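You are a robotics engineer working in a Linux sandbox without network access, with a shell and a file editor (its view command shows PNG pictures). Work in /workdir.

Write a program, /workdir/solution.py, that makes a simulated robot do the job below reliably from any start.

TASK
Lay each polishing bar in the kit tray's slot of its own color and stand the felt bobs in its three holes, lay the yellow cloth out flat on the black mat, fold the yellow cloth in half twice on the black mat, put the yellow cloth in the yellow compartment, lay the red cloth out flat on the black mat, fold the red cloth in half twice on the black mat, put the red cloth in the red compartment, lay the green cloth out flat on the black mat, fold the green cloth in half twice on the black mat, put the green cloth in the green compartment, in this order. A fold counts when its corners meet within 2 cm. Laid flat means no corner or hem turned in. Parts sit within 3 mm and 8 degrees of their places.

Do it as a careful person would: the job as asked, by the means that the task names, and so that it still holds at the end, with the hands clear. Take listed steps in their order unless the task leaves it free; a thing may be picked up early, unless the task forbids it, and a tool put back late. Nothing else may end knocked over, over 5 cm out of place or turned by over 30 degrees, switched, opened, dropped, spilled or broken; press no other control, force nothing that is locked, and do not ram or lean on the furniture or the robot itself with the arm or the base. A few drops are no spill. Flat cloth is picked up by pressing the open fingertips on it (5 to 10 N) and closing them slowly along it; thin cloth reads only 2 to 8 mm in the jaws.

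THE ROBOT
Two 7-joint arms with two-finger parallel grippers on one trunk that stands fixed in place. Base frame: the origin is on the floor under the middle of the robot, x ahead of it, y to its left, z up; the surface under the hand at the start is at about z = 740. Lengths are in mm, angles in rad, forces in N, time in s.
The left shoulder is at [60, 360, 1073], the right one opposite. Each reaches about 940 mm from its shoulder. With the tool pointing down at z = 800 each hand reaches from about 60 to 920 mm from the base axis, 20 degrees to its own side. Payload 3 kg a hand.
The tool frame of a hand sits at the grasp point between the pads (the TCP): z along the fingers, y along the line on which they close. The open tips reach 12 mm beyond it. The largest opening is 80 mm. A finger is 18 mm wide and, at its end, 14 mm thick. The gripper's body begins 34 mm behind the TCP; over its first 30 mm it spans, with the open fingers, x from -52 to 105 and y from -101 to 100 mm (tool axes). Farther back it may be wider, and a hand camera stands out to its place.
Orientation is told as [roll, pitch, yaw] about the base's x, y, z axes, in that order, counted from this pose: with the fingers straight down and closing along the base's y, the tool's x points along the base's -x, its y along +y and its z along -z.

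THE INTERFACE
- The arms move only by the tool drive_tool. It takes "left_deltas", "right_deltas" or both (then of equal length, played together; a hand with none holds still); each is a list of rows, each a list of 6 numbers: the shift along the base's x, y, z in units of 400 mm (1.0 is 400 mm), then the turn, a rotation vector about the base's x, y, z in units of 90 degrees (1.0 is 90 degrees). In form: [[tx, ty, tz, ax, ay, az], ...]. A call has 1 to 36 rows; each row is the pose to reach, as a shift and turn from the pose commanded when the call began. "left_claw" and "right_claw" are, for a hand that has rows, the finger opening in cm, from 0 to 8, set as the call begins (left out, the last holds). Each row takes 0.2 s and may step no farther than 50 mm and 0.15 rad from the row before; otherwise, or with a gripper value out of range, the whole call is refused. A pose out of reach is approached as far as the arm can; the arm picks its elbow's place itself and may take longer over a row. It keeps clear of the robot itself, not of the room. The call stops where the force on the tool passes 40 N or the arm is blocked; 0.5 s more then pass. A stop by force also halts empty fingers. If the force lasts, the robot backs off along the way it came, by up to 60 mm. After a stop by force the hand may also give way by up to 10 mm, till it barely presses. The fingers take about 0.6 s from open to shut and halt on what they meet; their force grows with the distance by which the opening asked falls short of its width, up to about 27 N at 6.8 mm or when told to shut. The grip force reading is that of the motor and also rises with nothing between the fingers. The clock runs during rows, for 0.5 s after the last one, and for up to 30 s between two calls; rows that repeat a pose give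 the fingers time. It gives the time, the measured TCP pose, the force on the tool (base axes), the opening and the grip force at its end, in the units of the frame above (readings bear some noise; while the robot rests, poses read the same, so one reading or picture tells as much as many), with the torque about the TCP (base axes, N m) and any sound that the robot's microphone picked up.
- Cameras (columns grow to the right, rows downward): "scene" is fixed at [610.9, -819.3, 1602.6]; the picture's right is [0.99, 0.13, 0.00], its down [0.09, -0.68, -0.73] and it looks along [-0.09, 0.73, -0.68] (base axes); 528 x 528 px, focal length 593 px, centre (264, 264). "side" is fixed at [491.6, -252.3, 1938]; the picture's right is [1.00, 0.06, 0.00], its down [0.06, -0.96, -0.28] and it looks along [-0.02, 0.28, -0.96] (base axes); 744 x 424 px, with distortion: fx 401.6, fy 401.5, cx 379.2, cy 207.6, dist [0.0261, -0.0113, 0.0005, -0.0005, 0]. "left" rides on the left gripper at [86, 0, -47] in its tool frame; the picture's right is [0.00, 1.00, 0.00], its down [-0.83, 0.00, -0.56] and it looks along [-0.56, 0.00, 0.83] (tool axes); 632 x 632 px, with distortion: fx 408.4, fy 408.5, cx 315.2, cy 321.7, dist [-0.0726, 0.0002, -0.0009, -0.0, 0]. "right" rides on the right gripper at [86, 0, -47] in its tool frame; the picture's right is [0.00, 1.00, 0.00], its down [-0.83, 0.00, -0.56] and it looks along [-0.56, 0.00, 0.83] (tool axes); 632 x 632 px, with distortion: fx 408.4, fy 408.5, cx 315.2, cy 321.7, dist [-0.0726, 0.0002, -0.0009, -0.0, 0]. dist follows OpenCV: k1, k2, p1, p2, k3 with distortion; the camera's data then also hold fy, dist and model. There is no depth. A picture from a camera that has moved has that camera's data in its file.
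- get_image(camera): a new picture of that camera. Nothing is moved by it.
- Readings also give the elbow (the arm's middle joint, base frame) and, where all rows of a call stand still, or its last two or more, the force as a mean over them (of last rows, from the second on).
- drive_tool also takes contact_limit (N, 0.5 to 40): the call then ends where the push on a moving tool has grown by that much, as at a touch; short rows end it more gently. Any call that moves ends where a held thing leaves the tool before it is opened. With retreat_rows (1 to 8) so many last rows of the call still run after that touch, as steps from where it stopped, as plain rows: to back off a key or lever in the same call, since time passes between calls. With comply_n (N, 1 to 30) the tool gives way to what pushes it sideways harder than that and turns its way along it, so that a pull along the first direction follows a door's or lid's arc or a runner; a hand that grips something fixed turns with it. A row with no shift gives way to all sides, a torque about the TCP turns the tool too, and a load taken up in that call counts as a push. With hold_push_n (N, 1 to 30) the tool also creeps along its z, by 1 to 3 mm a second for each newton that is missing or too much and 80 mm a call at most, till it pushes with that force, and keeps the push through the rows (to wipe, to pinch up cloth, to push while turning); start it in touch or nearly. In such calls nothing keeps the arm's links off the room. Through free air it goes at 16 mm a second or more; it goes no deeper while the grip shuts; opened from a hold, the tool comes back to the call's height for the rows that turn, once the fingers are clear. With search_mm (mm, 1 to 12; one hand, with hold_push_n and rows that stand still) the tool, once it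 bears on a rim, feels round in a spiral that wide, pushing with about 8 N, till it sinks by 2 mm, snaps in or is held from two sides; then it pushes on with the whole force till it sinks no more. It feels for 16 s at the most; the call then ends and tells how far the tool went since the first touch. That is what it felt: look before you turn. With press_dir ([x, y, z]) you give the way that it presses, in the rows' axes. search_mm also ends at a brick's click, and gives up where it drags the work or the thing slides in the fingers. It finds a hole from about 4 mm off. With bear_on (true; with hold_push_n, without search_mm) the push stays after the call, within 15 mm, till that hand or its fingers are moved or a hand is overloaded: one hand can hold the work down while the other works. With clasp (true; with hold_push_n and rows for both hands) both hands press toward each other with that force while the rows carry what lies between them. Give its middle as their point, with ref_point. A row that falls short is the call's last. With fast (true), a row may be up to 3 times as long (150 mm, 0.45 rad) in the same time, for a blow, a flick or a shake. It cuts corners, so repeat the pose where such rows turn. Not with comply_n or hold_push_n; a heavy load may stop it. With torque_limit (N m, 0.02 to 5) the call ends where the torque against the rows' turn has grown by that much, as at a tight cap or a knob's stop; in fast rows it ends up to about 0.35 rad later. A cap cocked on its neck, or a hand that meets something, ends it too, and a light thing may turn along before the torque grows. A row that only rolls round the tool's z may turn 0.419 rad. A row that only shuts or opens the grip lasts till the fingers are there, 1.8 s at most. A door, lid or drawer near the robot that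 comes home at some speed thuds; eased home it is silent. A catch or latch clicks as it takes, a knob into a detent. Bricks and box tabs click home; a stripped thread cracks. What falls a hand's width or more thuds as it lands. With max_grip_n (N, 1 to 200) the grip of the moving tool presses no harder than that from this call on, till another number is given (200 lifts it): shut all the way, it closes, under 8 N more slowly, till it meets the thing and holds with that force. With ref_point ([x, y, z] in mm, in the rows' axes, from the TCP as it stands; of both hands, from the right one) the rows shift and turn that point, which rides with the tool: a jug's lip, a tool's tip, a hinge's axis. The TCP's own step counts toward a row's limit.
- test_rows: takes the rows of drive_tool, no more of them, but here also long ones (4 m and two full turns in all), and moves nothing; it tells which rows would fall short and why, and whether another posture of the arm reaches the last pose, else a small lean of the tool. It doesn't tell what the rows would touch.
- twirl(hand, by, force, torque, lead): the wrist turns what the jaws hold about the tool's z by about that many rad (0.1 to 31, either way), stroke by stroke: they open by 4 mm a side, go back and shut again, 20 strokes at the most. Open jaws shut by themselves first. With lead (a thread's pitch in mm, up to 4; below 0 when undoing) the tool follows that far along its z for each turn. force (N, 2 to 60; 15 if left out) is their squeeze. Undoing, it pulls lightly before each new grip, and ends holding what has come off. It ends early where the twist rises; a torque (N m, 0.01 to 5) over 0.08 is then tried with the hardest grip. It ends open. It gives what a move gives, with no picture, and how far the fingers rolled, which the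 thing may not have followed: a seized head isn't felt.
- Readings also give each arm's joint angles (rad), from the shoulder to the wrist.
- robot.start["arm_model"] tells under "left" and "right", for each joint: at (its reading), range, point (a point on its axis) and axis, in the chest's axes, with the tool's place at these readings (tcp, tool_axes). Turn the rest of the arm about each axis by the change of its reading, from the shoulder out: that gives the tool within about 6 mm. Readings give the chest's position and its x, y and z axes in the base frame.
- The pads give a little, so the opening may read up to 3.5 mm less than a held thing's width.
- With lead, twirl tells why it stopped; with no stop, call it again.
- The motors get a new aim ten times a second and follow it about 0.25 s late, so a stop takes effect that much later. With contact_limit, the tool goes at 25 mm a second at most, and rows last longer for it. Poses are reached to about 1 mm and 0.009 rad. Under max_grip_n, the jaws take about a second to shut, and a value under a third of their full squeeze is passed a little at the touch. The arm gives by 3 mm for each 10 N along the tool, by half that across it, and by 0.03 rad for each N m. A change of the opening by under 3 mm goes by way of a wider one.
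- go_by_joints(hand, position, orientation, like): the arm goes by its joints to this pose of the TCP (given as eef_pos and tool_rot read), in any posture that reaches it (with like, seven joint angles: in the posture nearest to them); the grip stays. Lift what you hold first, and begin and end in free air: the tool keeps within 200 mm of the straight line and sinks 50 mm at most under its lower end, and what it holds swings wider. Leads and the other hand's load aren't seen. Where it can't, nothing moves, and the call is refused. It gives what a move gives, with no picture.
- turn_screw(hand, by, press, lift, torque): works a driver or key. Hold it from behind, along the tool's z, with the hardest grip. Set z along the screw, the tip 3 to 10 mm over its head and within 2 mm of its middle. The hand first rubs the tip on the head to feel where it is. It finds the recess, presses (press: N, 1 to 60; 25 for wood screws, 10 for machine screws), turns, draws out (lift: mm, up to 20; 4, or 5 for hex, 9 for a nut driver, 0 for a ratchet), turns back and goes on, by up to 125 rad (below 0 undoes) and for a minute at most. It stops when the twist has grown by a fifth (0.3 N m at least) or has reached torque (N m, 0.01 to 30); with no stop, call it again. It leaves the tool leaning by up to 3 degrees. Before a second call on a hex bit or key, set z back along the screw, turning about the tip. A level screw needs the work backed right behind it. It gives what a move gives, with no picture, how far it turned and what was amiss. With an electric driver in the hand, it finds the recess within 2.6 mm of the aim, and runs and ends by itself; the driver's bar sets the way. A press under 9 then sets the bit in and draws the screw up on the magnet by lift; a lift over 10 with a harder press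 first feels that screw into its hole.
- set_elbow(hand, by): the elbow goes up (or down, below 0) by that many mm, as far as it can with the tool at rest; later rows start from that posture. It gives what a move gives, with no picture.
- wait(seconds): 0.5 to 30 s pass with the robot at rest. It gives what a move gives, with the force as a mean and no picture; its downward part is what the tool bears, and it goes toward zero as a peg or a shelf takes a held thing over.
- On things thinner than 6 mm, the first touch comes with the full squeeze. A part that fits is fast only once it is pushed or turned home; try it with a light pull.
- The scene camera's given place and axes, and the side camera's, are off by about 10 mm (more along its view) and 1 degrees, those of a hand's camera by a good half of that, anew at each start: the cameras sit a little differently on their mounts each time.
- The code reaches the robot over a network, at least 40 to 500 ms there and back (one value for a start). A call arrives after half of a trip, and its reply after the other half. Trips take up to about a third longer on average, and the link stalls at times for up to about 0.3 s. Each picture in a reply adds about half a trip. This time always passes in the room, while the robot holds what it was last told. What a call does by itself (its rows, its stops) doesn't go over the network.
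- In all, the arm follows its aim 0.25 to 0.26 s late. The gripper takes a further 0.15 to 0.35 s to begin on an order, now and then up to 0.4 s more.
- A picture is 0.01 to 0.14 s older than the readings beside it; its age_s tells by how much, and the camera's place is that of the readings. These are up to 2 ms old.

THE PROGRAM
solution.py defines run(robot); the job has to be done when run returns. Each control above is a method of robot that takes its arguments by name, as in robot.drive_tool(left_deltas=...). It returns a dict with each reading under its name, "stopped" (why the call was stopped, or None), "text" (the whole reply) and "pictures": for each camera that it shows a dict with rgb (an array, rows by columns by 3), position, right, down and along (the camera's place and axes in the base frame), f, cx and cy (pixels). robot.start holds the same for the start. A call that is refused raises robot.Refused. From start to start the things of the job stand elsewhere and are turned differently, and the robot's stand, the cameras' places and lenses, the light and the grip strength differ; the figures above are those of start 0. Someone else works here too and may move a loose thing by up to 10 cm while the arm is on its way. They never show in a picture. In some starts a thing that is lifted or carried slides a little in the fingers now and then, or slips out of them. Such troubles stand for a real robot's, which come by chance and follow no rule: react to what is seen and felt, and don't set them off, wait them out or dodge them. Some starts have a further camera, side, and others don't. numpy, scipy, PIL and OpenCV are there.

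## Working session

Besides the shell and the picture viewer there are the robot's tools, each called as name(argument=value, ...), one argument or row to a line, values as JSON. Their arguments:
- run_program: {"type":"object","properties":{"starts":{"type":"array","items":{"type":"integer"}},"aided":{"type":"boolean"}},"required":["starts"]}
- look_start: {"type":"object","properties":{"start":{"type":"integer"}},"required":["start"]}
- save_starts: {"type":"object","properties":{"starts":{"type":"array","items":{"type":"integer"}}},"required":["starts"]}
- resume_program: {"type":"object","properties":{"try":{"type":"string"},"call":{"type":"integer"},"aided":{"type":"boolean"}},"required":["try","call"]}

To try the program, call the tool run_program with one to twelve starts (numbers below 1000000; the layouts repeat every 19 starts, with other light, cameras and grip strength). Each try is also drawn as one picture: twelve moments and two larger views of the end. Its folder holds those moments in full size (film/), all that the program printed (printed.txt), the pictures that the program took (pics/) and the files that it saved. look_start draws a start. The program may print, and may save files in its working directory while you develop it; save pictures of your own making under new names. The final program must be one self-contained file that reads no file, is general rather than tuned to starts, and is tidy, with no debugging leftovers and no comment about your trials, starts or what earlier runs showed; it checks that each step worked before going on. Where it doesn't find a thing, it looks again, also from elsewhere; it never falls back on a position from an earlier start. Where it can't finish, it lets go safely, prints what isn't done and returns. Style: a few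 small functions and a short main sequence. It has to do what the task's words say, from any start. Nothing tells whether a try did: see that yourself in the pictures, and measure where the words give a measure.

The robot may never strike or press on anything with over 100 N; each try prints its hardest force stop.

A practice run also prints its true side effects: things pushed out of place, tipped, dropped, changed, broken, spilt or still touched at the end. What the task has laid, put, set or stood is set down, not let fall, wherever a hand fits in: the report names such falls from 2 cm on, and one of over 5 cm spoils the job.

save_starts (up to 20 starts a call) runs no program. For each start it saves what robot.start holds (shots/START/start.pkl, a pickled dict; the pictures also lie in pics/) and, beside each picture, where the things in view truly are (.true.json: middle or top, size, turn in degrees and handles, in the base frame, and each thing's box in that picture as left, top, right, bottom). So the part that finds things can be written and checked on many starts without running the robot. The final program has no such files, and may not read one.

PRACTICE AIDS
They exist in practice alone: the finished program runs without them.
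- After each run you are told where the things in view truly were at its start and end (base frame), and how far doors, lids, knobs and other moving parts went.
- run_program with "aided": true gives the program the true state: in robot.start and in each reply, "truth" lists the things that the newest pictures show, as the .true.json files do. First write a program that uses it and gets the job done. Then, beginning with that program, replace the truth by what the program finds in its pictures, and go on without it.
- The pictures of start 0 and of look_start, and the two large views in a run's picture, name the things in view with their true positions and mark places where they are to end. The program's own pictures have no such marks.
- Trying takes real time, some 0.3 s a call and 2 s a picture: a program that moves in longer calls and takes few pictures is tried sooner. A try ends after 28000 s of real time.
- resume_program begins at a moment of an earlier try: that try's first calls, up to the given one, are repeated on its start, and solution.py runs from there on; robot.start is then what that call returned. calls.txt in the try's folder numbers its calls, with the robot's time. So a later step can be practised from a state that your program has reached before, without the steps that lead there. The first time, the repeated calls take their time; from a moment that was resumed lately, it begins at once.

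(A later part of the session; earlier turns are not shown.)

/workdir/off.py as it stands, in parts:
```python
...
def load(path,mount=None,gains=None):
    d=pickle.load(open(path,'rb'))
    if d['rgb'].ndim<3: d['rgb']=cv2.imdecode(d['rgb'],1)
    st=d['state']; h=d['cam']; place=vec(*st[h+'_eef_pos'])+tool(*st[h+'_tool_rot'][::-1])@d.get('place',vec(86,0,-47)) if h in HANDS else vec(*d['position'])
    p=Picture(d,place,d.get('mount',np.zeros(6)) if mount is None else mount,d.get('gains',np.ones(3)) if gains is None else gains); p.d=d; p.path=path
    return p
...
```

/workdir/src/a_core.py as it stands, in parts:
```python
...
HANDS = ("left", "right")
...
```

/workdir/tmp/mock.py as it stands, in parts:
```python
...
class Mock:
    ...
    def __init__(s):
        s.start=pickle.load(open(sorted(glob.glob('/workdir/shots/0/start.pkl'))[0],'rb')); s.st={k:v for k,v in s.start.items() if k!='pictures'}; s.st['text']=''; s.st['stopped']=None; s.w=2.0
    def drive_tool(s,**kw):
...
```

```bash
cd /workdir && for s in 0 2 5 8 15; do echo == $s; grep -E "open_up/lay|lay_flat/lay" runs/016_start$s/log.txt | sed -n 3,8p | cut -c1-230; done; cat tmp/q4.py
```

```text
== 0
t133 open_up/lay/hang n23 l[562.3,295.5,1014.4] F[0,0,0] w10.2 g23 r[357.0,251.3,1013.3] F[1,0,0] w1.8 g27  right hand out of reach, approached as far as the arm can: row 20 (row 20: the arm would meet the other arm; short by 14.0
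t137 open_up/lay/pull_taut n15 l[589.7,301.3,1015.0] F[-2,0,0] w10.3 g23 stopped in row 15 (left hand): the force on the tool changed by as much as was asked; the commanded 
t142 open_up/lay n22 l[603.8,74.2,767.2] F[-1,0,0] w10.2 g23 r[371.4,46.8,769.5] F[2,1,4] w1.9 g28 
t169 lay_flat/lay/hang n18 l[599.4,-8.1,974.9] F[0,0,1] w2.3 g6 r[397.0,-32.8,975.6] F[-1,0,0] w2.4 g5 
t172 lay_flat/lay/pull_taut n12 l[612.1,-7.4,974.8] F[-2,1,0] w2.3 g6 stopped in row 9 (left hand): the force on the tool changed by as much as was asked; the commanded p
t176 lay_flat/lay n20 l[587.0,134.6,760.3] F[0,0,0] w2.3 g6 r[374.7,107.8,758.9] F[1,0,0] w2.4 g5 
== 2
t124 open_up/lay/hang n24 l[564.0,296.7,1016.1] F[1,0,-1] w2.1 g16 r[356.2,269.5,1014.9] F[0,0,-1] w0.6 g43 
t127 open_up/lay/pull_taut n15 l[587.2,298.5,1016.5] F[-2,0,0] w2.1 g16 stopped in row 14 (left hand): the force on the tool changed by as much as was asked; the commanded 
t132 open_up/lay n22 l[602.3,74.6,767.0] F[0,0,1] w1.8 g16 r[374.2,46.6,765.6] F[2,1,0] w0.6 g43 
t161 lay_flat/lay/hang n18 l[597.9,-8.1,980.9] F[-1,0,0] w1.9 g43 r[396.7,-34.7,981.1] F[0,0,0] w1.7 g43 
t164 lay_flat/lay/pull_taut n12 l[614.9,-6.4,980.4] F[-2,0,0] w1.9 g43 stopped in row 11 (left hand): the force on the tool changed by as much as was asked; the commanded 
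t169 lay_flat/lay n20 l[586.8,150.2,760.7] F[-1,0,2] w1.9 g43 r[371.1,123.4,759.9] F[2,0,1] w1.6 g42 
== 5
t177 open_up/lay/hang n24 l[563.3,297.0,1016.0] F[0,0,0] w10.6 g20 r[359.2,270.6,1015.9] F[0,0,0] w1.9 g23 
t179 open_up/lay/pull_taut n15 l[578.0,298.9,1015.8] F[-3,0,1] w10.6 g20 stopped in row 9 (left hand): the force on the tool changed by as much as was asked; the commanded p
t184 open_up/lay n22 l[595.0,73.6,768.9] F[-2,1,0] w10.6 g20 r[380.2,47.8,767.2] F[1,0,1] w1.9 g23 
t207 lay_flat/lay/hang n18 l[595.0,-7.4,983.0] F[-1,-1,0] w2.2 g23 r[401.3,-33.4,982.0] F[0,-1,0] w2.3 g5 
t210 lay_flat/lay/pull_taut n13 l[618.0,-4.9,982.5] F[0,0,-1] w2.2 g23 
t215 lay_flat/lay n20 l[587.6,149.2,761.3] F[0,-1,1] w2.2 g22 r[371.4,123.9,759.8] F[1,0,1] w2.3 g5 
== 8
t162 open_up/lay/hang n24 l[565.1,296.5,1015.0] F[-1,0,1] w2.2 g23 r[358.0,271.2,1016.5] F[0,-1,0] w1.8 g23 
t166 open_up/lay/pull_taut n16 l[581.7,297.8,1015.3] F[-2,0,-1] w2.2 g23 stopped in row 11 (left hand): the force on the tool changed by as much as was asked; the commanded 
t171 open_up/lay n22 l[597.5,74.2,766.4] F[-1,0,0] w2.2 g23 r[379.3,47.4,766.8] F[1,0,0] w1.8 g23 
t208 lay_flat/lay/hang n18 l[594.7,197.2,792.0] F[-1,1,-1] w2.6 g4 r[404.7,185.4,777.2] F[0,-1,0] w2.6 g5  right hand out of reach, approached as far as the arm can: row 3 (row 3: the arm would meet the other arm; short by 14.0 mm
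t211 lay_flat/lay/pull_taut n13 l[618.2,199.2,792.2] F[0,0,0] w2.6 g4 
t218 lay_flat/lay n29 l[584.5,148.7,759.9] F[1,1,0] w2.6 g4 r[373.5,122.1,760.1] F[0,0,1] w2.9 g5 
== 15
t163 open_up/lay/hang n24 l[506.9,342.1,1014.7] F[-21,-4,1] w2.1 g15 r[318.3,300.6,1013.2] F[21,4,-1] w1.4 g36  right hand out of reach, approached as far as the arm can: row 21 (row 21: the arm would meet the other arm; short by 
t167 open_up/lay/pull_taut n16 l[536.4,348.2,1014.8] F[-20,-5,1] w2.1 g15 
t173 open_up/lay n22 l[546.9,123.6,766.6] F[-18,-2,3] w2.1 g15 r[325.6,99.1,767.5] F[18,2,-2] w1.4 g36 
import re,glob,numpy as np
for f in sorted(glob.glob('runs/016_start*/log.txt')):
    L=open(f).read().split('\n'); o=[]
    for i,l in enumerate(L):
        m=re.match(r't\d+ (lay_flat|fold1)/pinch/touch n(\d+) l\[([^]]*)\].* r\[([^]]*)\]',l)
        if m and int(m[2])>6:
            a,b=np.array(eval(m[3])),np.array(eval(m[4])); d=a-b
            blk=any('blocked' in x for x in L[i:i+7])
            o.append('%.2f/%d/y%d%s'%(np.arctan2(d[1],d[0])-np.pi/2,np.hypot(*d[:2]),b[1],'BLOCK' if blk else ''))
    print(f[9:-8],*o)
```

```bash
cd /workdir && grep -E "out of reach|blocked" runs/016_start*/log.txt | sed -E 's/runs.016_start//; s/log.txt://; s/F\[[^]]*\] w[0-9.]* g[0-9]*//g; s/ out of reach, approached as far as the arm can//' | cut -c1-200 | head -50; echo; grep -E "lay_flat/(press|lay/hang)" runs/016_start{0,2,5,8,15,10}/log.txt | sed -E 's/runs.016_start//; s/log.txt://' | cut -c1-170 | head -40; cat exp/e7.py
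```

```text
0/t133 open_up/lay/hang n23 l[562.3,295.5,1014.4]  r[357.0,251.3,1013.3]   right hand: row 20 (row 20: the arm would meet the other arm; short by 14.0 mm and 0.052 rad)
0/t152 lay_flat/pinch/touch n14 l[589.5,222.4,851.3]  r[403.2,187.3,837.6]   left hand: row 11 (row 11: the arm would meet the other arm; short by 20.0 mm and 0.087 rad)
0/t225 lay_flat/pinch/touch n13 l[530.6,242.8,858.5]  r[385.4,179.6,848.9]   left hand: row 10 (row 10: the arm would meet the other arm; short by 30.0 mm and 0.122 rad) right hand out of reach, appro
0/t228 lay_flat/pinch/touch n23 l[536.1,231.9,827.8]  r[379.8,182.7,814.5]   left hand: row 8 (row 8: the arm would meet the other arm; short by 5.0 mm and 0.0 rad)
0/t235 lay_flat/pinch/touch n36 l[542.1,220.7,790.8]  r[376.1,186.6,782.8]   left hand: row 28 (row 28: the arm would meet the other arm; short by 3.0 mm and 0.0 rad)
0/t247 lay_flat/lay/hang n18 l[545.9,212.7,801.6]  r[373.6,187.7,799.6]   left hand: row 4 (row 4: the arm would meet the other arm; short by 19.0 mm and 0.0 rad) right hand out of reach, approached a
0/t259 lay_flat/slide n14 l[563.9,158.1,763.8]  T[5,-2] r[390.7,136.4,762.9]  T[-3,4] stopped in row 5 (right hand): the arm was blocked (hand on something outside); the commanded pose i the right wri
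0/t262 lay_flat/slide n12 l[564.8,183.3,765.0]  T[10,-3] r[391.3,153.8,764.1]  T[2,3] stopped in row 7 (right hand): the arm was blocked (hand on the other arm); the commanded pose is no the left fore
0/t265 lay_flat/slide n8 l[565.1,205.3,765.9]  T[9,-4] r[391.1,169.7,764.8]  T[-6,2] stopped in row 7 (right hand): the arm was blocked (hand on the other arm); the commanded pose is no the left forea
0/t268 lay_flat/slide n5 l[563.0,216.1,765.8]  T[7,-3] r[389.2,180.7,765.2]  T[-1,2] stopped in row 5 (right hand): the arm was blocked (hand on the other arm); the commanded pose is no the left forea
0/t270 lay_flat/slide n3 l[563.0,220.0,764.9]  T[-1,-1] r[389.4,182.7,764.0]  T[-3,7] stopped in row 3 (right hand): the arm was blocked (hand on the other arm); the commanded pose is no the right wri
0/t272 lay_flat/lift n3 l[563.1,220.0,764.7]  r[389.7,182.7,763.9]  stopped in row 1 (left hand): the arm was blocked (forearm on the other arm); the commanded pose is  hardest press of base, trunk or
1/t344 open_up/lay/hang n24 l[537.3,241.6,987.2]  r[364.1,120.3,984.8]   right hand: row 16 (row 16: joint 1 at its end (1 is at the shoulder); short by 18.0 mm and 0.052 rad)
1/t348 open_up/lay n26 l[548.8,249.7,987.5]  r[366.1,120.6,985.6]   right hand: row 1 (row 1: joint 1 at its end (1 is at the shoulder); short by 4.0 mm and 0.0 rad)
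1/t353 view_mat n9 l[505.8,316.0,1072.3]  r[398.9,108.3,1070.0]   right hand: row 3 (row 3: joint 1 at its end (1 is at the shoulder); short by 12.0 mm and 0.105 rad)
10/t155 lay_flat/pinch/touch n15 l[560.5,252.0,887.3]  r[425.9,171.8,883.2]   left hand: row 10 (row 10: the arm would meet the other arm; short by 25.0 mm and 0.105 rad) right hand out of reach, appr
10/t157 lay_flat/pinch/touch n32 l[564.8,246.4,877.5]  r[424.0,174.1,871.7]  stopped in row 5 (left hand): the arm was blocked (arm near the other arm); the commanded pose is no
10/t161 lay_flat/pinch/touch n36 l[568.9,241.7,867.7]  r[423.2,175.4,861.6]  stopped in row 10 (left hand): the arm was blocked (arm near the other arm); the commanded pose is n the left forearm leant
10/t164 lay_flat/pinch/lift n1 l[568.5,241.9,854.9]  r[422.7,174.2,846.1]  stopped in row 1 (left hand): the arm was blocked (arm near the other arm); the commanded pose is no
10/t165 lay_flat/pinch/touch n5 l[568.5,241.9,855.0]  r[422.7,174.2,846.2]  stopped in row 1 (left hand): the arm was blocked (arm near the other arm); the commanded pose is no left hand: row 1 (row 1
10/TROUBLE stopped in row 1 (left hand): the arm was blocked (arm near the other arm); the commanded pose is now the measured one
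15/t137 open_up/let_go n6 l[303.2,358.6,808.0]   left hand: row 4 (row 4: joint 4 at its end (1 is at the shoulder); short by 6.0 mm and 0.0 rad)
15/t138 open_up/view_mat n9 l[305.5,358.9,810.4]   left hand: row 1 (row 1: joint 4 at its end (1 is at the shoulder); short by 39.0 mm and 0.0 rad)
15/t140 open_up/pinch/touch n9 l[354.1,265.1,824.8]   left hand: row 4 (row 4: the arm would meet the other arm; short by 18.0 mm and 0.07 rad)
15/t163 open_up/lay/hang n24 l[506.9,342.1,1014.7]  r[318.3,300.6,1013.2]   right hand: row 21 (row 21: the arm would meet the other arm; short by 14.0 mm and 0.035 rad) the left forearm leant on some
15/t184 lay_flat/pinch/touch n14 l[500.9,293.6,888.9]  r[380.8,208.0,887.2]   left hand: row 9 (row 9: the arm would meet the other arm; short by 16.0 mm and 0.07 rad) right hand out of reach, approac
15/t186 lay_flat/pinch/touch n30 l[504.1,287.4,869.6]  r[378.9,211.7,868.4]  stopped in row 6 (left hand): the arm was blocked (arm near the other arm); the commanded pose is no
15/t190 lay_flat/pinch/touch n36 l[507.4,284.7,859.2]  r[378.0,213.6,858.1]  stopped in row 9 (left hand): the arm was blocked (forearm on the other arm); the commanded pose is  the right wrist leant 
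15/t195 lay_flat/pinch/touch n5 l[507.3,284.6,862.1]  r[377.6,213.0,858.5]  stopped in row 1 (left hand): the arm was blocked (arm near the other arm); the commanded pose is no left hand: row 1 (row 1
15/TROUBLE stopped in row 1 (left hand): the arm was blocked (arm near the other arm); the commanded pose is now the measured one
15/t196 view_mat n11 l[507.3,284.5,862.0]  r[377.5,212.9,858.5]  stopped in row 1 (left hand): the arm was blocked (arm near the other arm); the commanded pose is no
15/<run_path>.Trouble: stopped in row 1 (left hand): the arm was blocked (arm near the other arm); the commanded pose is now the measured one
2/t141 lay_flat/pinch/touch n14 l[562.5,252.5,874.1]  r[409.7,180.8,867.3]   left hand: row 10 (row 10: the arm would meet the other arm; short by 28.0 mm and 0.122 rad) right hand out of reach, appro
2/t144 lay_flat/pinch/touch n28 l[577.1,229.7,826.6]  r[402.5,188.9,821.7]  stopped in row 13 (left hand): the arm was blocked (arm near the other arm); the commanded pose is n
2/t147 lay_flat/pinch/touch n36 l[579.2,226.3,817.6]  r[400.7,190.8,812.7]  stopped in row 9 (left hand): the arm was blocked (arm near the other arm); the commanded pose is no the right wrist leant o
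2/t150 lay_flat/pinch/lift n1 l[579.3,226.6,809.1]  r[400.7,189.7,802.5]  stopped in row 1 (left hand): the arm was blocked (arm near the other arm); the commanded pose is no
3/t168 lay_flat/pinch/touch n14 l[568.5,221.5,853.9]  r[390.7,181.6,836.8]   left hand: row 11 (row 11: the arm would meet the other arm; short by 25.0 mm and 0.105 rad)
3/t259 lay_flat/lay/hang n18 l[567.6,9.0,977.3]  r[421.0,-25.2,982.0]   left hand: row 15 (row 15: the arm would meet the other arm; short by 16.0 mm and 0.017 rad)
3/t263 lay_flat/lay n20 l[571.4,15.8,912.4]  r[417.6,-4.7,913.0]   right hand: row 6 (row 6: the arm would meet the other arm; short by 4.0 mm and 0.0 rad)
3/t271 lay_flat/slide n36 l[564.7,112.0,883.9]  T[-10,-6] r[409.6,83.0,885.6]  T[6,-2] stopped in row 22 (right hand): the arm was blocked (hand on the other arm); the commanded pose is n the left for
3/t275 lay_flat/slide n23 l[563.9,140.0,870.6]  T[-10,-3] r[409.9,104.5,872.8]  T[5,0] stopped in row 8 (right hand): the arm was blocked (hand on the other arm); the commanded pose is no the left for
3/t278 lay_flat/slide n19 l[563.4,164.6,856.4]  T[4,0] r[409.2,124.2,857.6]  T[-5,-2] stopped in row 8 (right hand): the arm was blocked (hand on the other arm); the commanded pose is no the left fore
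3/t281 lay_flat/slide n15 l[563.0,178.9,847.3]  T[5,0] r[408.2,135.2,847.2]  T[-5,-4] stopped in row 5 (right hand): the arm was blocked (hand on the other arm); the commanded pose is no the left fore
3/t284 lay_flat/slide n13 l[562.5,191.1,837.3]  T[4,0] r[408.4,144.1,837.9]  T[-5,1] stopped in row 5 (right hand): the arm was blocked (hand on the other arm); the commanded pose is no the right wris
4/t157 open_up/lay/hang n24 l[561.7,292.7,1014.7]  r[358.8,252.4,1014.5]   right hand: row 21 (row 21: the arm would meet the other arm; short by 12.0 mm and 0.035 rad)
4/t173 lay_flat/pinch/touch n14 l[546.5,242.1,879.0]  r[420.2,169.6,868.8]   left hand: row 10 (row 10: the arm would meet the other arm; short by 34.0 mm and 0.14 rad) right hand out of reach, approa
4/t174 lay_flat/pinch/touch n29 l[549.8,238.1,871.0]  r[419.6,172.3,857.2]   left hand: row 3 (row 3: the arm would meet the other arm; short by 5.0 mm and 0.017 rad)
4/t180 lay_flat/pinch/touch n36 l[561.8,227.3,836.3]  r[422.9,168.0,823.3]  stopped in row 28 (left hand): the arm was blocked (forearm on the other arm); the commanded pose is the left forearm leant 
4/t184 lay_flat/pinch/touch n5 l[561.2,227.6,838.2]  r[422.0,167.7,825.1]  stopped in row 1 (left hand): the arm was blocked (arm near the other arm); the commanded pose is no left hand: row 1 (row 1:
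4/TROUBLE stopped in row 1 (left hand): the arm was blocked (arm near the other arm); the commanded pose is now the measured one

0/t169 lay_flat/lay/hang n18 l[599.4,-8.1,974.9] F[0,0,1] w2.3 g6 r[397.0,-32.8,975.6] F[-1,0,0] w2.4 g5 
0/t178 lay_flat/press n3 l[587.1,133.6,758.3] F[-1,0,5] w2.3 g6 T[6,1] r[375.0,108.0,758.1] F[-1,-1,4] w2.4 g5 T[-6,4] 
0/t205 lay_flat/lay/hang n22 l[317.1,213.6,963.0] F[0,0,-1] w2.3 g5 r[341.4,7.7,965.4] F[-1,0,-1] w2.3 g11 
0/t213 lay_flat/press n3 l[443.3,232.4,761.8] F[0,0,2] w2.3 g6 T[-3,-3] r[470.1,22.1,759.2] F[1,1,1] w2.3 g11 T[1,-4] 
0/t247 lay_flat/lay/hang n18 l[545.9,212.7,801.6] F[0,0,0] w2.0 g8 r[373.6,187.7,799.6] F[0,0,0] w2.3 g27  left hand out of reach, approached as far as the arm can: row 4
0/t256 lay_flat/press n3 l[564.0,146.3,759.7] F[-3,0,1] w2.0 g8 T[2,-7] r[392.9,125.3,760.8] F[3,-2,4] w2.3 g27 T[-3,-1] 
2/t161 lay_flat/lay/hang n18 l[597.9,-8.1,980.9] F[-1,0,0] w1.9 g43 r[396.7,-34.7,981.1] F[0,0,0] w1.7 g43 
2/t170 lay_flat/press n3 l[586.4,149.9,759.2] F[0,0,2] w1.9 g43 T[3,0] r[371.5,123.1,757.8] F[1,-1,5] w1.6 g43 T[-8,1] 
2/t197 lay_flat/lay/hang n22 l[317.0,213.7,973.1] F[-1,0,0] w2.1 g12 r[341.8,8.7,973.6] F[0,0,0] w2.3 g10 
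2/t205 lay_flat/press n3 l[458.0,235.7,758.1] F[-1,0,3] w2.1 g12 T[-4,0] r[484.0,22.4,758.1] F[1,0,4] w2.3 g10 T[4,1] 
2/t231 lay_flat/lay/hang n17 l[592.3,-7.8,962.9] F[0,1,0] w1.8 g43 r[402.7,-31.8,964.5] F[0,0,0] w2.1 g14 
2/t239 lay_flat/press n3 l[579.5,119.5,758.5] F[-1,0,4] w1.8 g43 T[7,3] r[386.9,94.7,758.4] F[1,-1,4] w2.1 g14 T[-1,4] 
5/t207 lay_flat/lay/hang n18 l[595.0,-7.4,983.0] F[-1,-1,0] w2.2 g23 r[401.3,-33.4,982.0] F[0,-1,0] w2.3 g5 
5/t216 lay_flat/press n3 l[587.8,149.3,758.6] F[1,0,2] w2.2 g23 T[2,0] r[371.8,124.1,758.6] F[-1,-1,4] w2.3 g5 T[-5,-2] 
5/t244 lay_flat/lay/hang n22 l[317.4,213.0,975.1] F[0,0,0] w2.4 g23 r[341.9,10.1,974.0] F[0,0,0] w2.2 g3 
5/t252 lay_flat/press n3 l[458.6,234.4,758.9] F[0,1,1] w2.4 g23 T[-5,-4] r[483.4,23.0,758.2] F[-1,0,4] w2.2 g4 T[3,1] 
5/t279 lay_flat/lay/hang n17 l[591.5,-8.7,965.5] F[-1,0,0] w2.3 g3 r[404.3,-32.4,966.0] F[0,0,0] w1.9 g23 
5/t287 lay_flat/press n3 l[578.8,117.9,758.8] F[-1,-1,1] w2.3 g4 T[2,-4] r[388.4,95.2,759.2] F[0,0,2] w1.9 g23 T[1,2] 
8/t208 lay_flat/lay/hang n18 l[594.7,197.2,792.0] F[-1,1,-1] w2.6 g4 r[404.7,185.4,777.2] F[0,-1,0] w2.6 g5  right hand out of reach, approached as far as the arm can: ro
8/t220 lay_flat/press n3 l[584.4,149.2,758.6] F[-2,0,3] w2.6 g4 T[-1,-3] r[373.7,122.3,758.5] F[0,-2,6] w2.9 g5 T[0,1] 
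8/t250 lay_flat/lay/hang n22 l[317.2,215.3,973.6] F[0,0,0] w2.3 g4 r[342.0,8.1,974.3] F[0,1,0] w2.3 g4 
8/t260 lay_flat/press n3 l[457.7,234.5,758.0] F[2,1,3] w2.3 g4 T[0,4] r[484.3,22.6,758.2] F[1,0,5] w2.3 g4 T[4,2] 
8/t288 lay_flat/lay/hang n17 l[590.1,-9.0,965.3] F[0,-1,0] w1.8 g23 r[406.1,-31.3,964.7] F[0,1,0] w2.1 g23 
8/t298 lay_flat/press n3 l[577.1,117.4,759.4] F[-1,0,3] w1.8 g23 T[2,-3] r[389.5,95.0,758.7] F[1,-2,2] w2.1 g24 T[-1,-1] 
10/t186 lay_flat/lay/hang n24 l[317.7,209.7,982.4] F[0,-1,0] w2.4 g5 r[340.8,14.1,981.8] F[0,0,0] w2.1 g10 
10/t195 lay_flat/press n3 l[473.6,234.3,759.9] F[0,-2,1] w2.5 g4 T[4,-1] r[497.8,28.6,759.2] F[-2,-1,4] w2.1 g10 T[7,-1] 
10/t223 lay_flat/lay/hang n18 l[593.5,-6.7,973.2] F[0,0,0] w2.4 g9 r[401.9,-31.3,974.0] F[-1,1,0] w2.2 g6 
10/t232 lay_flat/press n3 l[583.4,132.3,757.8] F[0,0,2] w2.4 g8 T[1,-1] r[378.5,108.9,765.4] F[1,1,5] w2.6 g7 T[-6,-3] 
def run(robot):
    robot=Spy(robot); rig=Rig(robot); w=which(robot); log('layout',w)
    rig.move({h:[(at(rig.tcp(h),1060),None),rest_pose(h)] for h in HANDS},jaws=80)
    h='left'
    for x in (400,540):
        for name,ax,elbow in (('up',outward(h),0),('lean',outward(h,0,-.2),0),('roll',spin(vec(0,.15,0))@outward(h),0),('yaw0',tool(0),0),('elbow',outward(h),-150)):
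            rig.go(h,vec(x,235,800),ax,jaws=(4,46)[w%2],rest=1)
            if elbow: rig.state=robot.set_elbow(hand=h,by=elbow)
            rig.go(h,vec(x,235,762+(5 if name=='roll' and w%2 else 0)),ax,step=10,rest=1)
            out=[]
            for force in (2,4,7):
                for d,step in ((0,1),(40,3),(-40,3),(40,10),(-40,10)):
                    rig.stay([h],4,hold_push_n=force)
                    a=rig.state['stopped']
                    b=rig.follow({h:[(rig.tcp(h)+vec(d,0,0),None)]},step=step,hold_push_n=force) if d else rig.stay([h],6,hold_push_n=force)
                    out.append('%s%s%.0f'%('A' if a else '','B' if b else '',rig.state[h+'_wrist_force'][2]))
                out.append('|')
            log('RES',x,name,*out)
            rig.go(h,at(rig.tcp(h),800))
            if elbow: rig.state=robot.set_elbow(hand=h,by=-elbow)
```

```bash
cd /workdir && grep -h "^test" runs/*/log.txt | sort | uniq -c | sort -rn | head -8 | cut -c1-260; cat > tmp/r2.py <<'EOF'
from off import *
import sys
for s in sys.argv[2:]:
  for f in sorted(glob.glob('runs/%s_start%s/s*.pkl'%(sys.argv[1],s))):
    d=pickle.load(open(f,'rb')); st=d['state']
    if 'view_mat' in d['who'] or 'calib' in d['who'] or f.endswith(('3.pkl','6.pkl','9.pkl')): print(f[-7:-4],d['who'][-22:].ljust(22),*[h[0]+str(np.round(st[h+'_joint angles'],1).tolist()).replace(' ','')+str(np.round(st[h+'_elbow']).astype(int).tolist()).replace(' ','') for h in HANDS])
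S=pickle.load(open('shots/0/start.pkl','rb'))
for h in HANDS: print(h,[(j['range']) for j in S['arm_model'][h]['joints']] if 'joints' in S['arm_model'][h] else S['arm_model'][h])
EOF
./py tmp/r2.py 016 1 8 | cut -c1-600
```

```text
001 calibrate/find_mat     l[0.2,-0.1,0.2,2.0,0.2,1.7,0.3][112,338,1397] r[0.1,-0.5,-0.2,2.6,-0.1,1.1,-1.6][-30,-382,1385]
002 calibrate              l[0.2,-0.2,0.3,2.3,0.2,1.3,0.4][74,335,1401] r[0.1,-0.5,-0.2,2.6,-0.1,1.1,-1.6][-30,-382,1385]
003 calibrate              l[0.3,-0.5,-0.1,2.7,0.0,0.9,-1.1][4,383,1393] r[0.1,-0.5,-0.2,2.6,-0.1,1.1,-1.6][-30,-382,1385]
004 calibrate              l[0.4,-0.1,0.0,2.4,-0.3,0.8,-1.6][94,343,1396] r[0.1,-0.5,-0.2,2.6,-0.1,1.1,-1.6][-28,-385,1385]
005 calibrate              l[0.4,-0.4,0.1,2.8,-1.0,0.2,-1.8][25,362,1395] r[0.1,-0.5,-0.2,2.6,-0.1,1.1,-1.6][-32,-384,1387]
006 calibrate              l[0.2,-0.6,-0.3,2.6,-0.2,1.1,-1.6][-34,402,1382] r[0.4,0.4,0.5,1.6,0.1,1.4,0.9][213,-245,1339]
007 calibrate              l[0.2,-0.6,-0.3,2.6,-0.2,1.1,-1.6][-34,402,1382] r[0.2,-0.1,0.5,2.3,0.1,0.9,-0.6][98,-312,1392]
008 calibrate              l[0.2,-0.6,-0.3,2.6,-0.2,1.1,-1.6][-34,402,1382] r[0.4,0.4,0.5,1.7,-0.5,1.2,-1.2][217,-252,1337]
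009 calibrate              l[0.2,-0.6,-0.3,2.6,-0.2,1.1,-1.6][-34,402,1382] r[0.4,0.2,0.6,2.1,-1.0,0.7,-1.5][166,-262,1364]
013 gonal/catch/lowest_tip l[0.6,-0.2,-0.1,1.8,-0.0,1.6,-1.0][73,356,1397] r[0.3,-0.5,-0.0,3.0,1.6,0.8,-2.3][-12,-380,1390]
016 gonal/catch/lowest_tip l[0.3,-0.6,-0.9,2.9,0.7,0.9,-2.2][-40,461,1369] r[0.6,0.3,0.3,1.2,-0.1,1.7,-0.7][174,-254,1358]
019 gonal/catch/lowest_tip l[0.6,-0.2,-0.0,1.8,-0.0,1.6,-1.0][70,351,1399] r[0.4,-0.5,-0.1,3.0,1.5,0.7,-2.3][-13,-396,1389]
023 gonal/catch/lowest_tip l[0.7,0.2,-1.1,2.3,0.9,1.5,-2.6][183,359,1378] r[0.7,0.2,0.2,1.2,-0.0,1.7,-0.7][170,-253,1363]
026 gonal/catch/lowest_tip l[0.8,0.3,-1.3,2.3,1.0,1.6,-2.6][201,322,1365] r[0.7,0.2,0.2,1.2,-0.0,1.7,-0.7][168,-252,1362]
029 gonal/catch/lowest_tip l[0.9,0.4,-1.4,2.3,1.0,1.7,-2.7][205,312,1364] r[0.7,0.2,0.2,1.2,-0.0,1.7,-0.7][169,-252,1360]
030 view_mat               l[0.2,-0.6,-0.4,2.6,-0.2,1.1,-1.6][-32,415,1381] r[0.7,0.3,0.2,1.6,-0.2,1.4,-0.6][186,-231,1346]
033 gonal/catch/lowest_tip l[0.6,-0.2,-0.0,1.8,-0.0,1.6,-1.0][71,354,1400] r[0.7,-0.0,-0.7,2.5,1.2,1.1,-2.4][136,-362,1390]
036 gonal/catch/lowest_tip l[0.7,0.2,-1.1,2.3,0.9,1.5,-2.6][181,362,1377] r[1.0,0.2,-0.2,1.2,0.1,1.7,-0.8][160,-238,1360]
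039 gonal/catch/lowest_tip l[0.6,-0.2,-0.0,1.8,-0.0,1.6,-1.0][70,356,1397] r[0.9,-0.0,-0.9,2.5,1.1,1.1,-2.4][138,-361,1388]
043 gonal/catch/lowest_tip l[0.5,0.7,-0.9,1.7,1.0,1.9,-2.7][299,312,1288] r[1.2,0.2,-0.4,1.2,0.1,1.7,-0.8][149,-232,1362]
046 gonal/catch/lowest_tip l[0.7,-0.2,-0.1,1.8,-0.0,1.6,-1.0][72,359,1398] r[0.9,0.6,-1.0,1.8,1.2,1.8,-2.5][256,-230,1301]
049 open_up/view_mat       l[0.8,-0.2,-0.3,2.3,-0.3,1.2,-0.9][91,360,1397] r[2.8,-1.0,-2.0,2.3,-1.4,0.9,0.2][357,-394,1199]
050 view_mat               l[-1.9,0.6,2.1,2.4,-0.6,1.2,-1.7][84,522,1355] r[2.9,-0.7,-1.6,1.8,-0.7,1.4,0.6][281,-338,1310]
001 calibrate/find_mat     l[0.1,-0.1,0.2,1.9,0.2,1.7,0.3][117,334,1396] r[0.3,-0.6,-0.4,2.6,-0.3,1.1,-1.5][-35,-421,1379]
002 calibrate              l[0.2,-0.2,0.3,2.3,0.2,1.3,0.4][78,329,1396] r[0.3,-0.6,-0.4,2.6,-0.3,1.1,-1.5][-35,-421,1379]
003 calibrate              l[0.2,-0.4,-0.0,2.7,0.0,0.9,-1.1][3,375,1394] r[0.3,-0.6,-0.4,2.6,-0.3,1.1,-1.5][-35,-421,1379]
004 calibrate              l[0.4,-0.1,0.1,2.4,-0.3,0.9,-1.6][96,335,1398] r[0.3,-0.6,-0.4,2.6,-0.3,1.1,-1.5][-35,-421,1379]
005 calibrate              l[0.3,-0.4,0.2,2.8,-0.9,0.2,-1.8][25,356,1399] r[0.3,-0.6,-0.4,2.6,-0.3,1.1,-1.5][-35,-421,1379]
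006 calibrate              l[0.1,-0.5,-0.3,2.6,-0.2,1.1,-1.6][-33,398,1384] r[0.6,0.3,0.3,1.6,0.1,1.4,0.9][194,-241,1343]
007 calibrate              l[0.1,-0.5,-0.3,2.6,-0.2,1.1,-1.6][-33,398,1384] r[0.4,-0.1,0.3,2.3,0.1,0.9,-0.6][101,-315,1396]
008 calibrate              l[0.1,-0.5,-0.3,2.6,-0.2,1.1,-1.6][-33,398,1384] r[0.6,0.4,0.3,1.7,-0.4,1.1,-1.3][198,-240,1345]
009 calibrate              l[0.1,-0.5,-0.3,2.6,-0.2,1.1,-1.6][-33,398,1384] r[0.6,0.2,0.4,2.1,-1.0,0.7,-1.5][152,-254,1369]
013 gonal/catch/lowest_tip l[0.6,-0.2,-0.0,1.8,-0.0,1.6,-1.0][73,353,1398] r[0.5,-0.5,-0.2,3.0,1.5,0.7,-2.3][-2,-420,1388]
016 gonal/catch/lowest_tip l[0.3,-0.5,-0.8,2.9,0.7,1.0,-2.2][-37,449,1372] r[0.7,0.2,0.1,1.2,-0.0,1.7,-0.7][166,-248,1360]
019 gonal/catch/lowest_tip l[0.6,-0.2,-0.0,1.8,-0.0,1.6,-1.0][70,355,1398] r[0.7,-0.5,-0.4,3.0,1.5,0.6,-2.3][6,-441,1383]
021 open_up/view_mat       l[0.8,-0.2,-0.2,2.3,-0.3,1.2,-0.9][94,355,1398] r[1.2,0.5,-0.2,2.4,0.4,0.3,-1.0][166,-170,1313]
022 view_mat               l[-2.0,1.2,2.1,2.5,-0.9,1.5,-1.0][-4,638,1233] r[1.2,0.4,-0.4,1.6,-0.1,1.4,-0.7][156,-200,1343]
023 lay_flat               l[-0.8,1.4,1.2,2.0,-1.5,1.1,-1.9][331,544,1093] r[1.4,0.7,-0.4,2.0,0.4,0.6,0.6][131,-106,1265]
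025 view_mat               l[-2.1,1.1,2.1,2.5,-0.9,1.5,-1.0][-4,630,1244] r[1.2,0.4,-0.4,1.6,-0.1,1.4,-0.7][151,-201,1340]
026 lay_flat               l[-1.0,0.9,1.0,2.5,-1.3,0.8,-0.3][273,541,1245] r[1.1,0.7,-0.3,2.0,0.5,0.6,-1.3][208,-144,1272]
028 view_mat               l[-2.1,1.1,2.1,2.5,-0.9,1.5,-1.0][-16,621,1257] r[1.3,0.4,-0.5,1.6,-0.0,1.4,-0.7][152,-199,1339]
029 lay_flat               l[-0.7,1.2,1.1,2.0,-1.4,1.0,-1.8][345,501,1147] r[1.5,0.7,-0.5,2.1,0.5,0.6,0.5][128,-106,1270]
031 view_mat               l[-2.0,1.3,2.1,2.5,-1.0,1.6,-0.9][9,657,1202] r[0.9,0.3,0.0,1.6,-0.2,1.4,-0.6][175,-223,1344]
032 view_mat               l[-2.0,1.3,2.1,2.5,-1.0,1.6,-0.9][17,662,1200] r[0.9,0.3,-0.0,1.6,-0.2,1.4,-0.7][177,-219,1342]
033 fold2/refine           l[-2.0,1.3,2.1,2.5,-1.0,1.6,-0.9][17,662,1200] r[1.0,0.4,-0.1,2.3,0.1,0.2,0.1][178,-195,1332]
036 fold2/refine           l[-0.9,1.4,1.2,2.2,-1.6,1.2,-1.1][309,574,1106] r[1.0,0.4,-0.1,2.3,0.1,0.2,0.1][179,-196,1329]
039 fold2                  l[-1.0,1.3,1.3,2.3,-1.5,1.2,-1.1][300,577,1124] r[0.9,0.5,-0.0,2.2,0.1,0.1,0.0][201,-176,1303]
041 view_mat               l[-1.9,1.3,2.1,2.5,-1.0,1.7,-0.9][20,665,1185] r[0.8,0.3,0.1,1.6,-0.2,1.4,-0.6][183,-226,1342]
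043 stow                   l[-1.8,1.4,1.6,2.7,-1.2,1.2,-0.8][60,683,1118] r[0.8,0.8,0.1,1.8,-0.2,0.5,-0.4][250,-154,1246]
046 stow                   l[-1.8,1.4,1.6,2.7,-1.2,1.2,-0.8][63,684,1116] r[0.7,0.6,0.2,1.8,-0.1,0.8,-0.6][240,-193,1288]
049 stow                   l[-2.0,1.3,2.1,2.5,-1.0,1.6,-0.9][15,657,1203] r[0.5,-0.1,0.1,2.5,-0.3,1.0,-0.8][100,-328,1395]
left {'at': [-0.11292, -0.13265, 0.05376, 2.19911, 0.00803, 1.07512, -0.0637], 'range': [[-2.86234, 2.86234], [-1.72788, 1.72788], [-2.86234, 2.86234], [0.10472, 3.03687], [-2.86234, 2.86234], [-0.57596, 3.12414], [-3.64774, 2.07694]], 'point': [[60.0, 360.0, 0.0], [60.0, 360.0, 0.0], [18.5, 355.3, 313.2], [100.1, 360.1, 324.1], [476.4, 383.4, 214.0], [476.4, 383.4, 214.0], [564.2, 389.0, 107.0]], 'axis': [[0.0, 0.0, -1.0], [-0.1128, 0.9936, 0.0], [0.1315, 0.0149, -0.9912], [-0.0597, 0.9982, 0.0071], [-0.8779, -0.0559, 0.4757], [-0.0636, 0.998, 0.0], [0.0, 0.0, 1.0]], 'slides': [False, False, 
right {'at': [-0.5414, -0.40544, -0.00349, 2.43631, -0.00157, 1.1109, -0.54384], 'range': [[-2.86234, 2.86234], [-1.72788, 1.72788], [-2.86234, 2.86234], [0.10472, 3.03687], [-2.86234, 2.86234], [-0.57596, 3.12414], [-3.64774, 2.07694]], 'point': [[60.0, -360.0, 0.0], [60.0, -360.0, 0.0], [-46.8, -295.8, 290.4], [18.0, -335.1, 322.9], [343.7, -532.2, 226.3], [343.7, -532.2, 226.3], [419.0, -577.7, 119.3]], 'axis': [[0.0, 0.0, 1.0], [0.5153, 0.857, 0.0], [-0.338, 0.2033, 0.9189], [0.518, 0.8554, 0.0014], [0.7667, -0.4636, -0.444], [0.5174, 0.8557, -0.0001], [-0.0002, 0.0, -1.0]], 'slides': [Fal
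```

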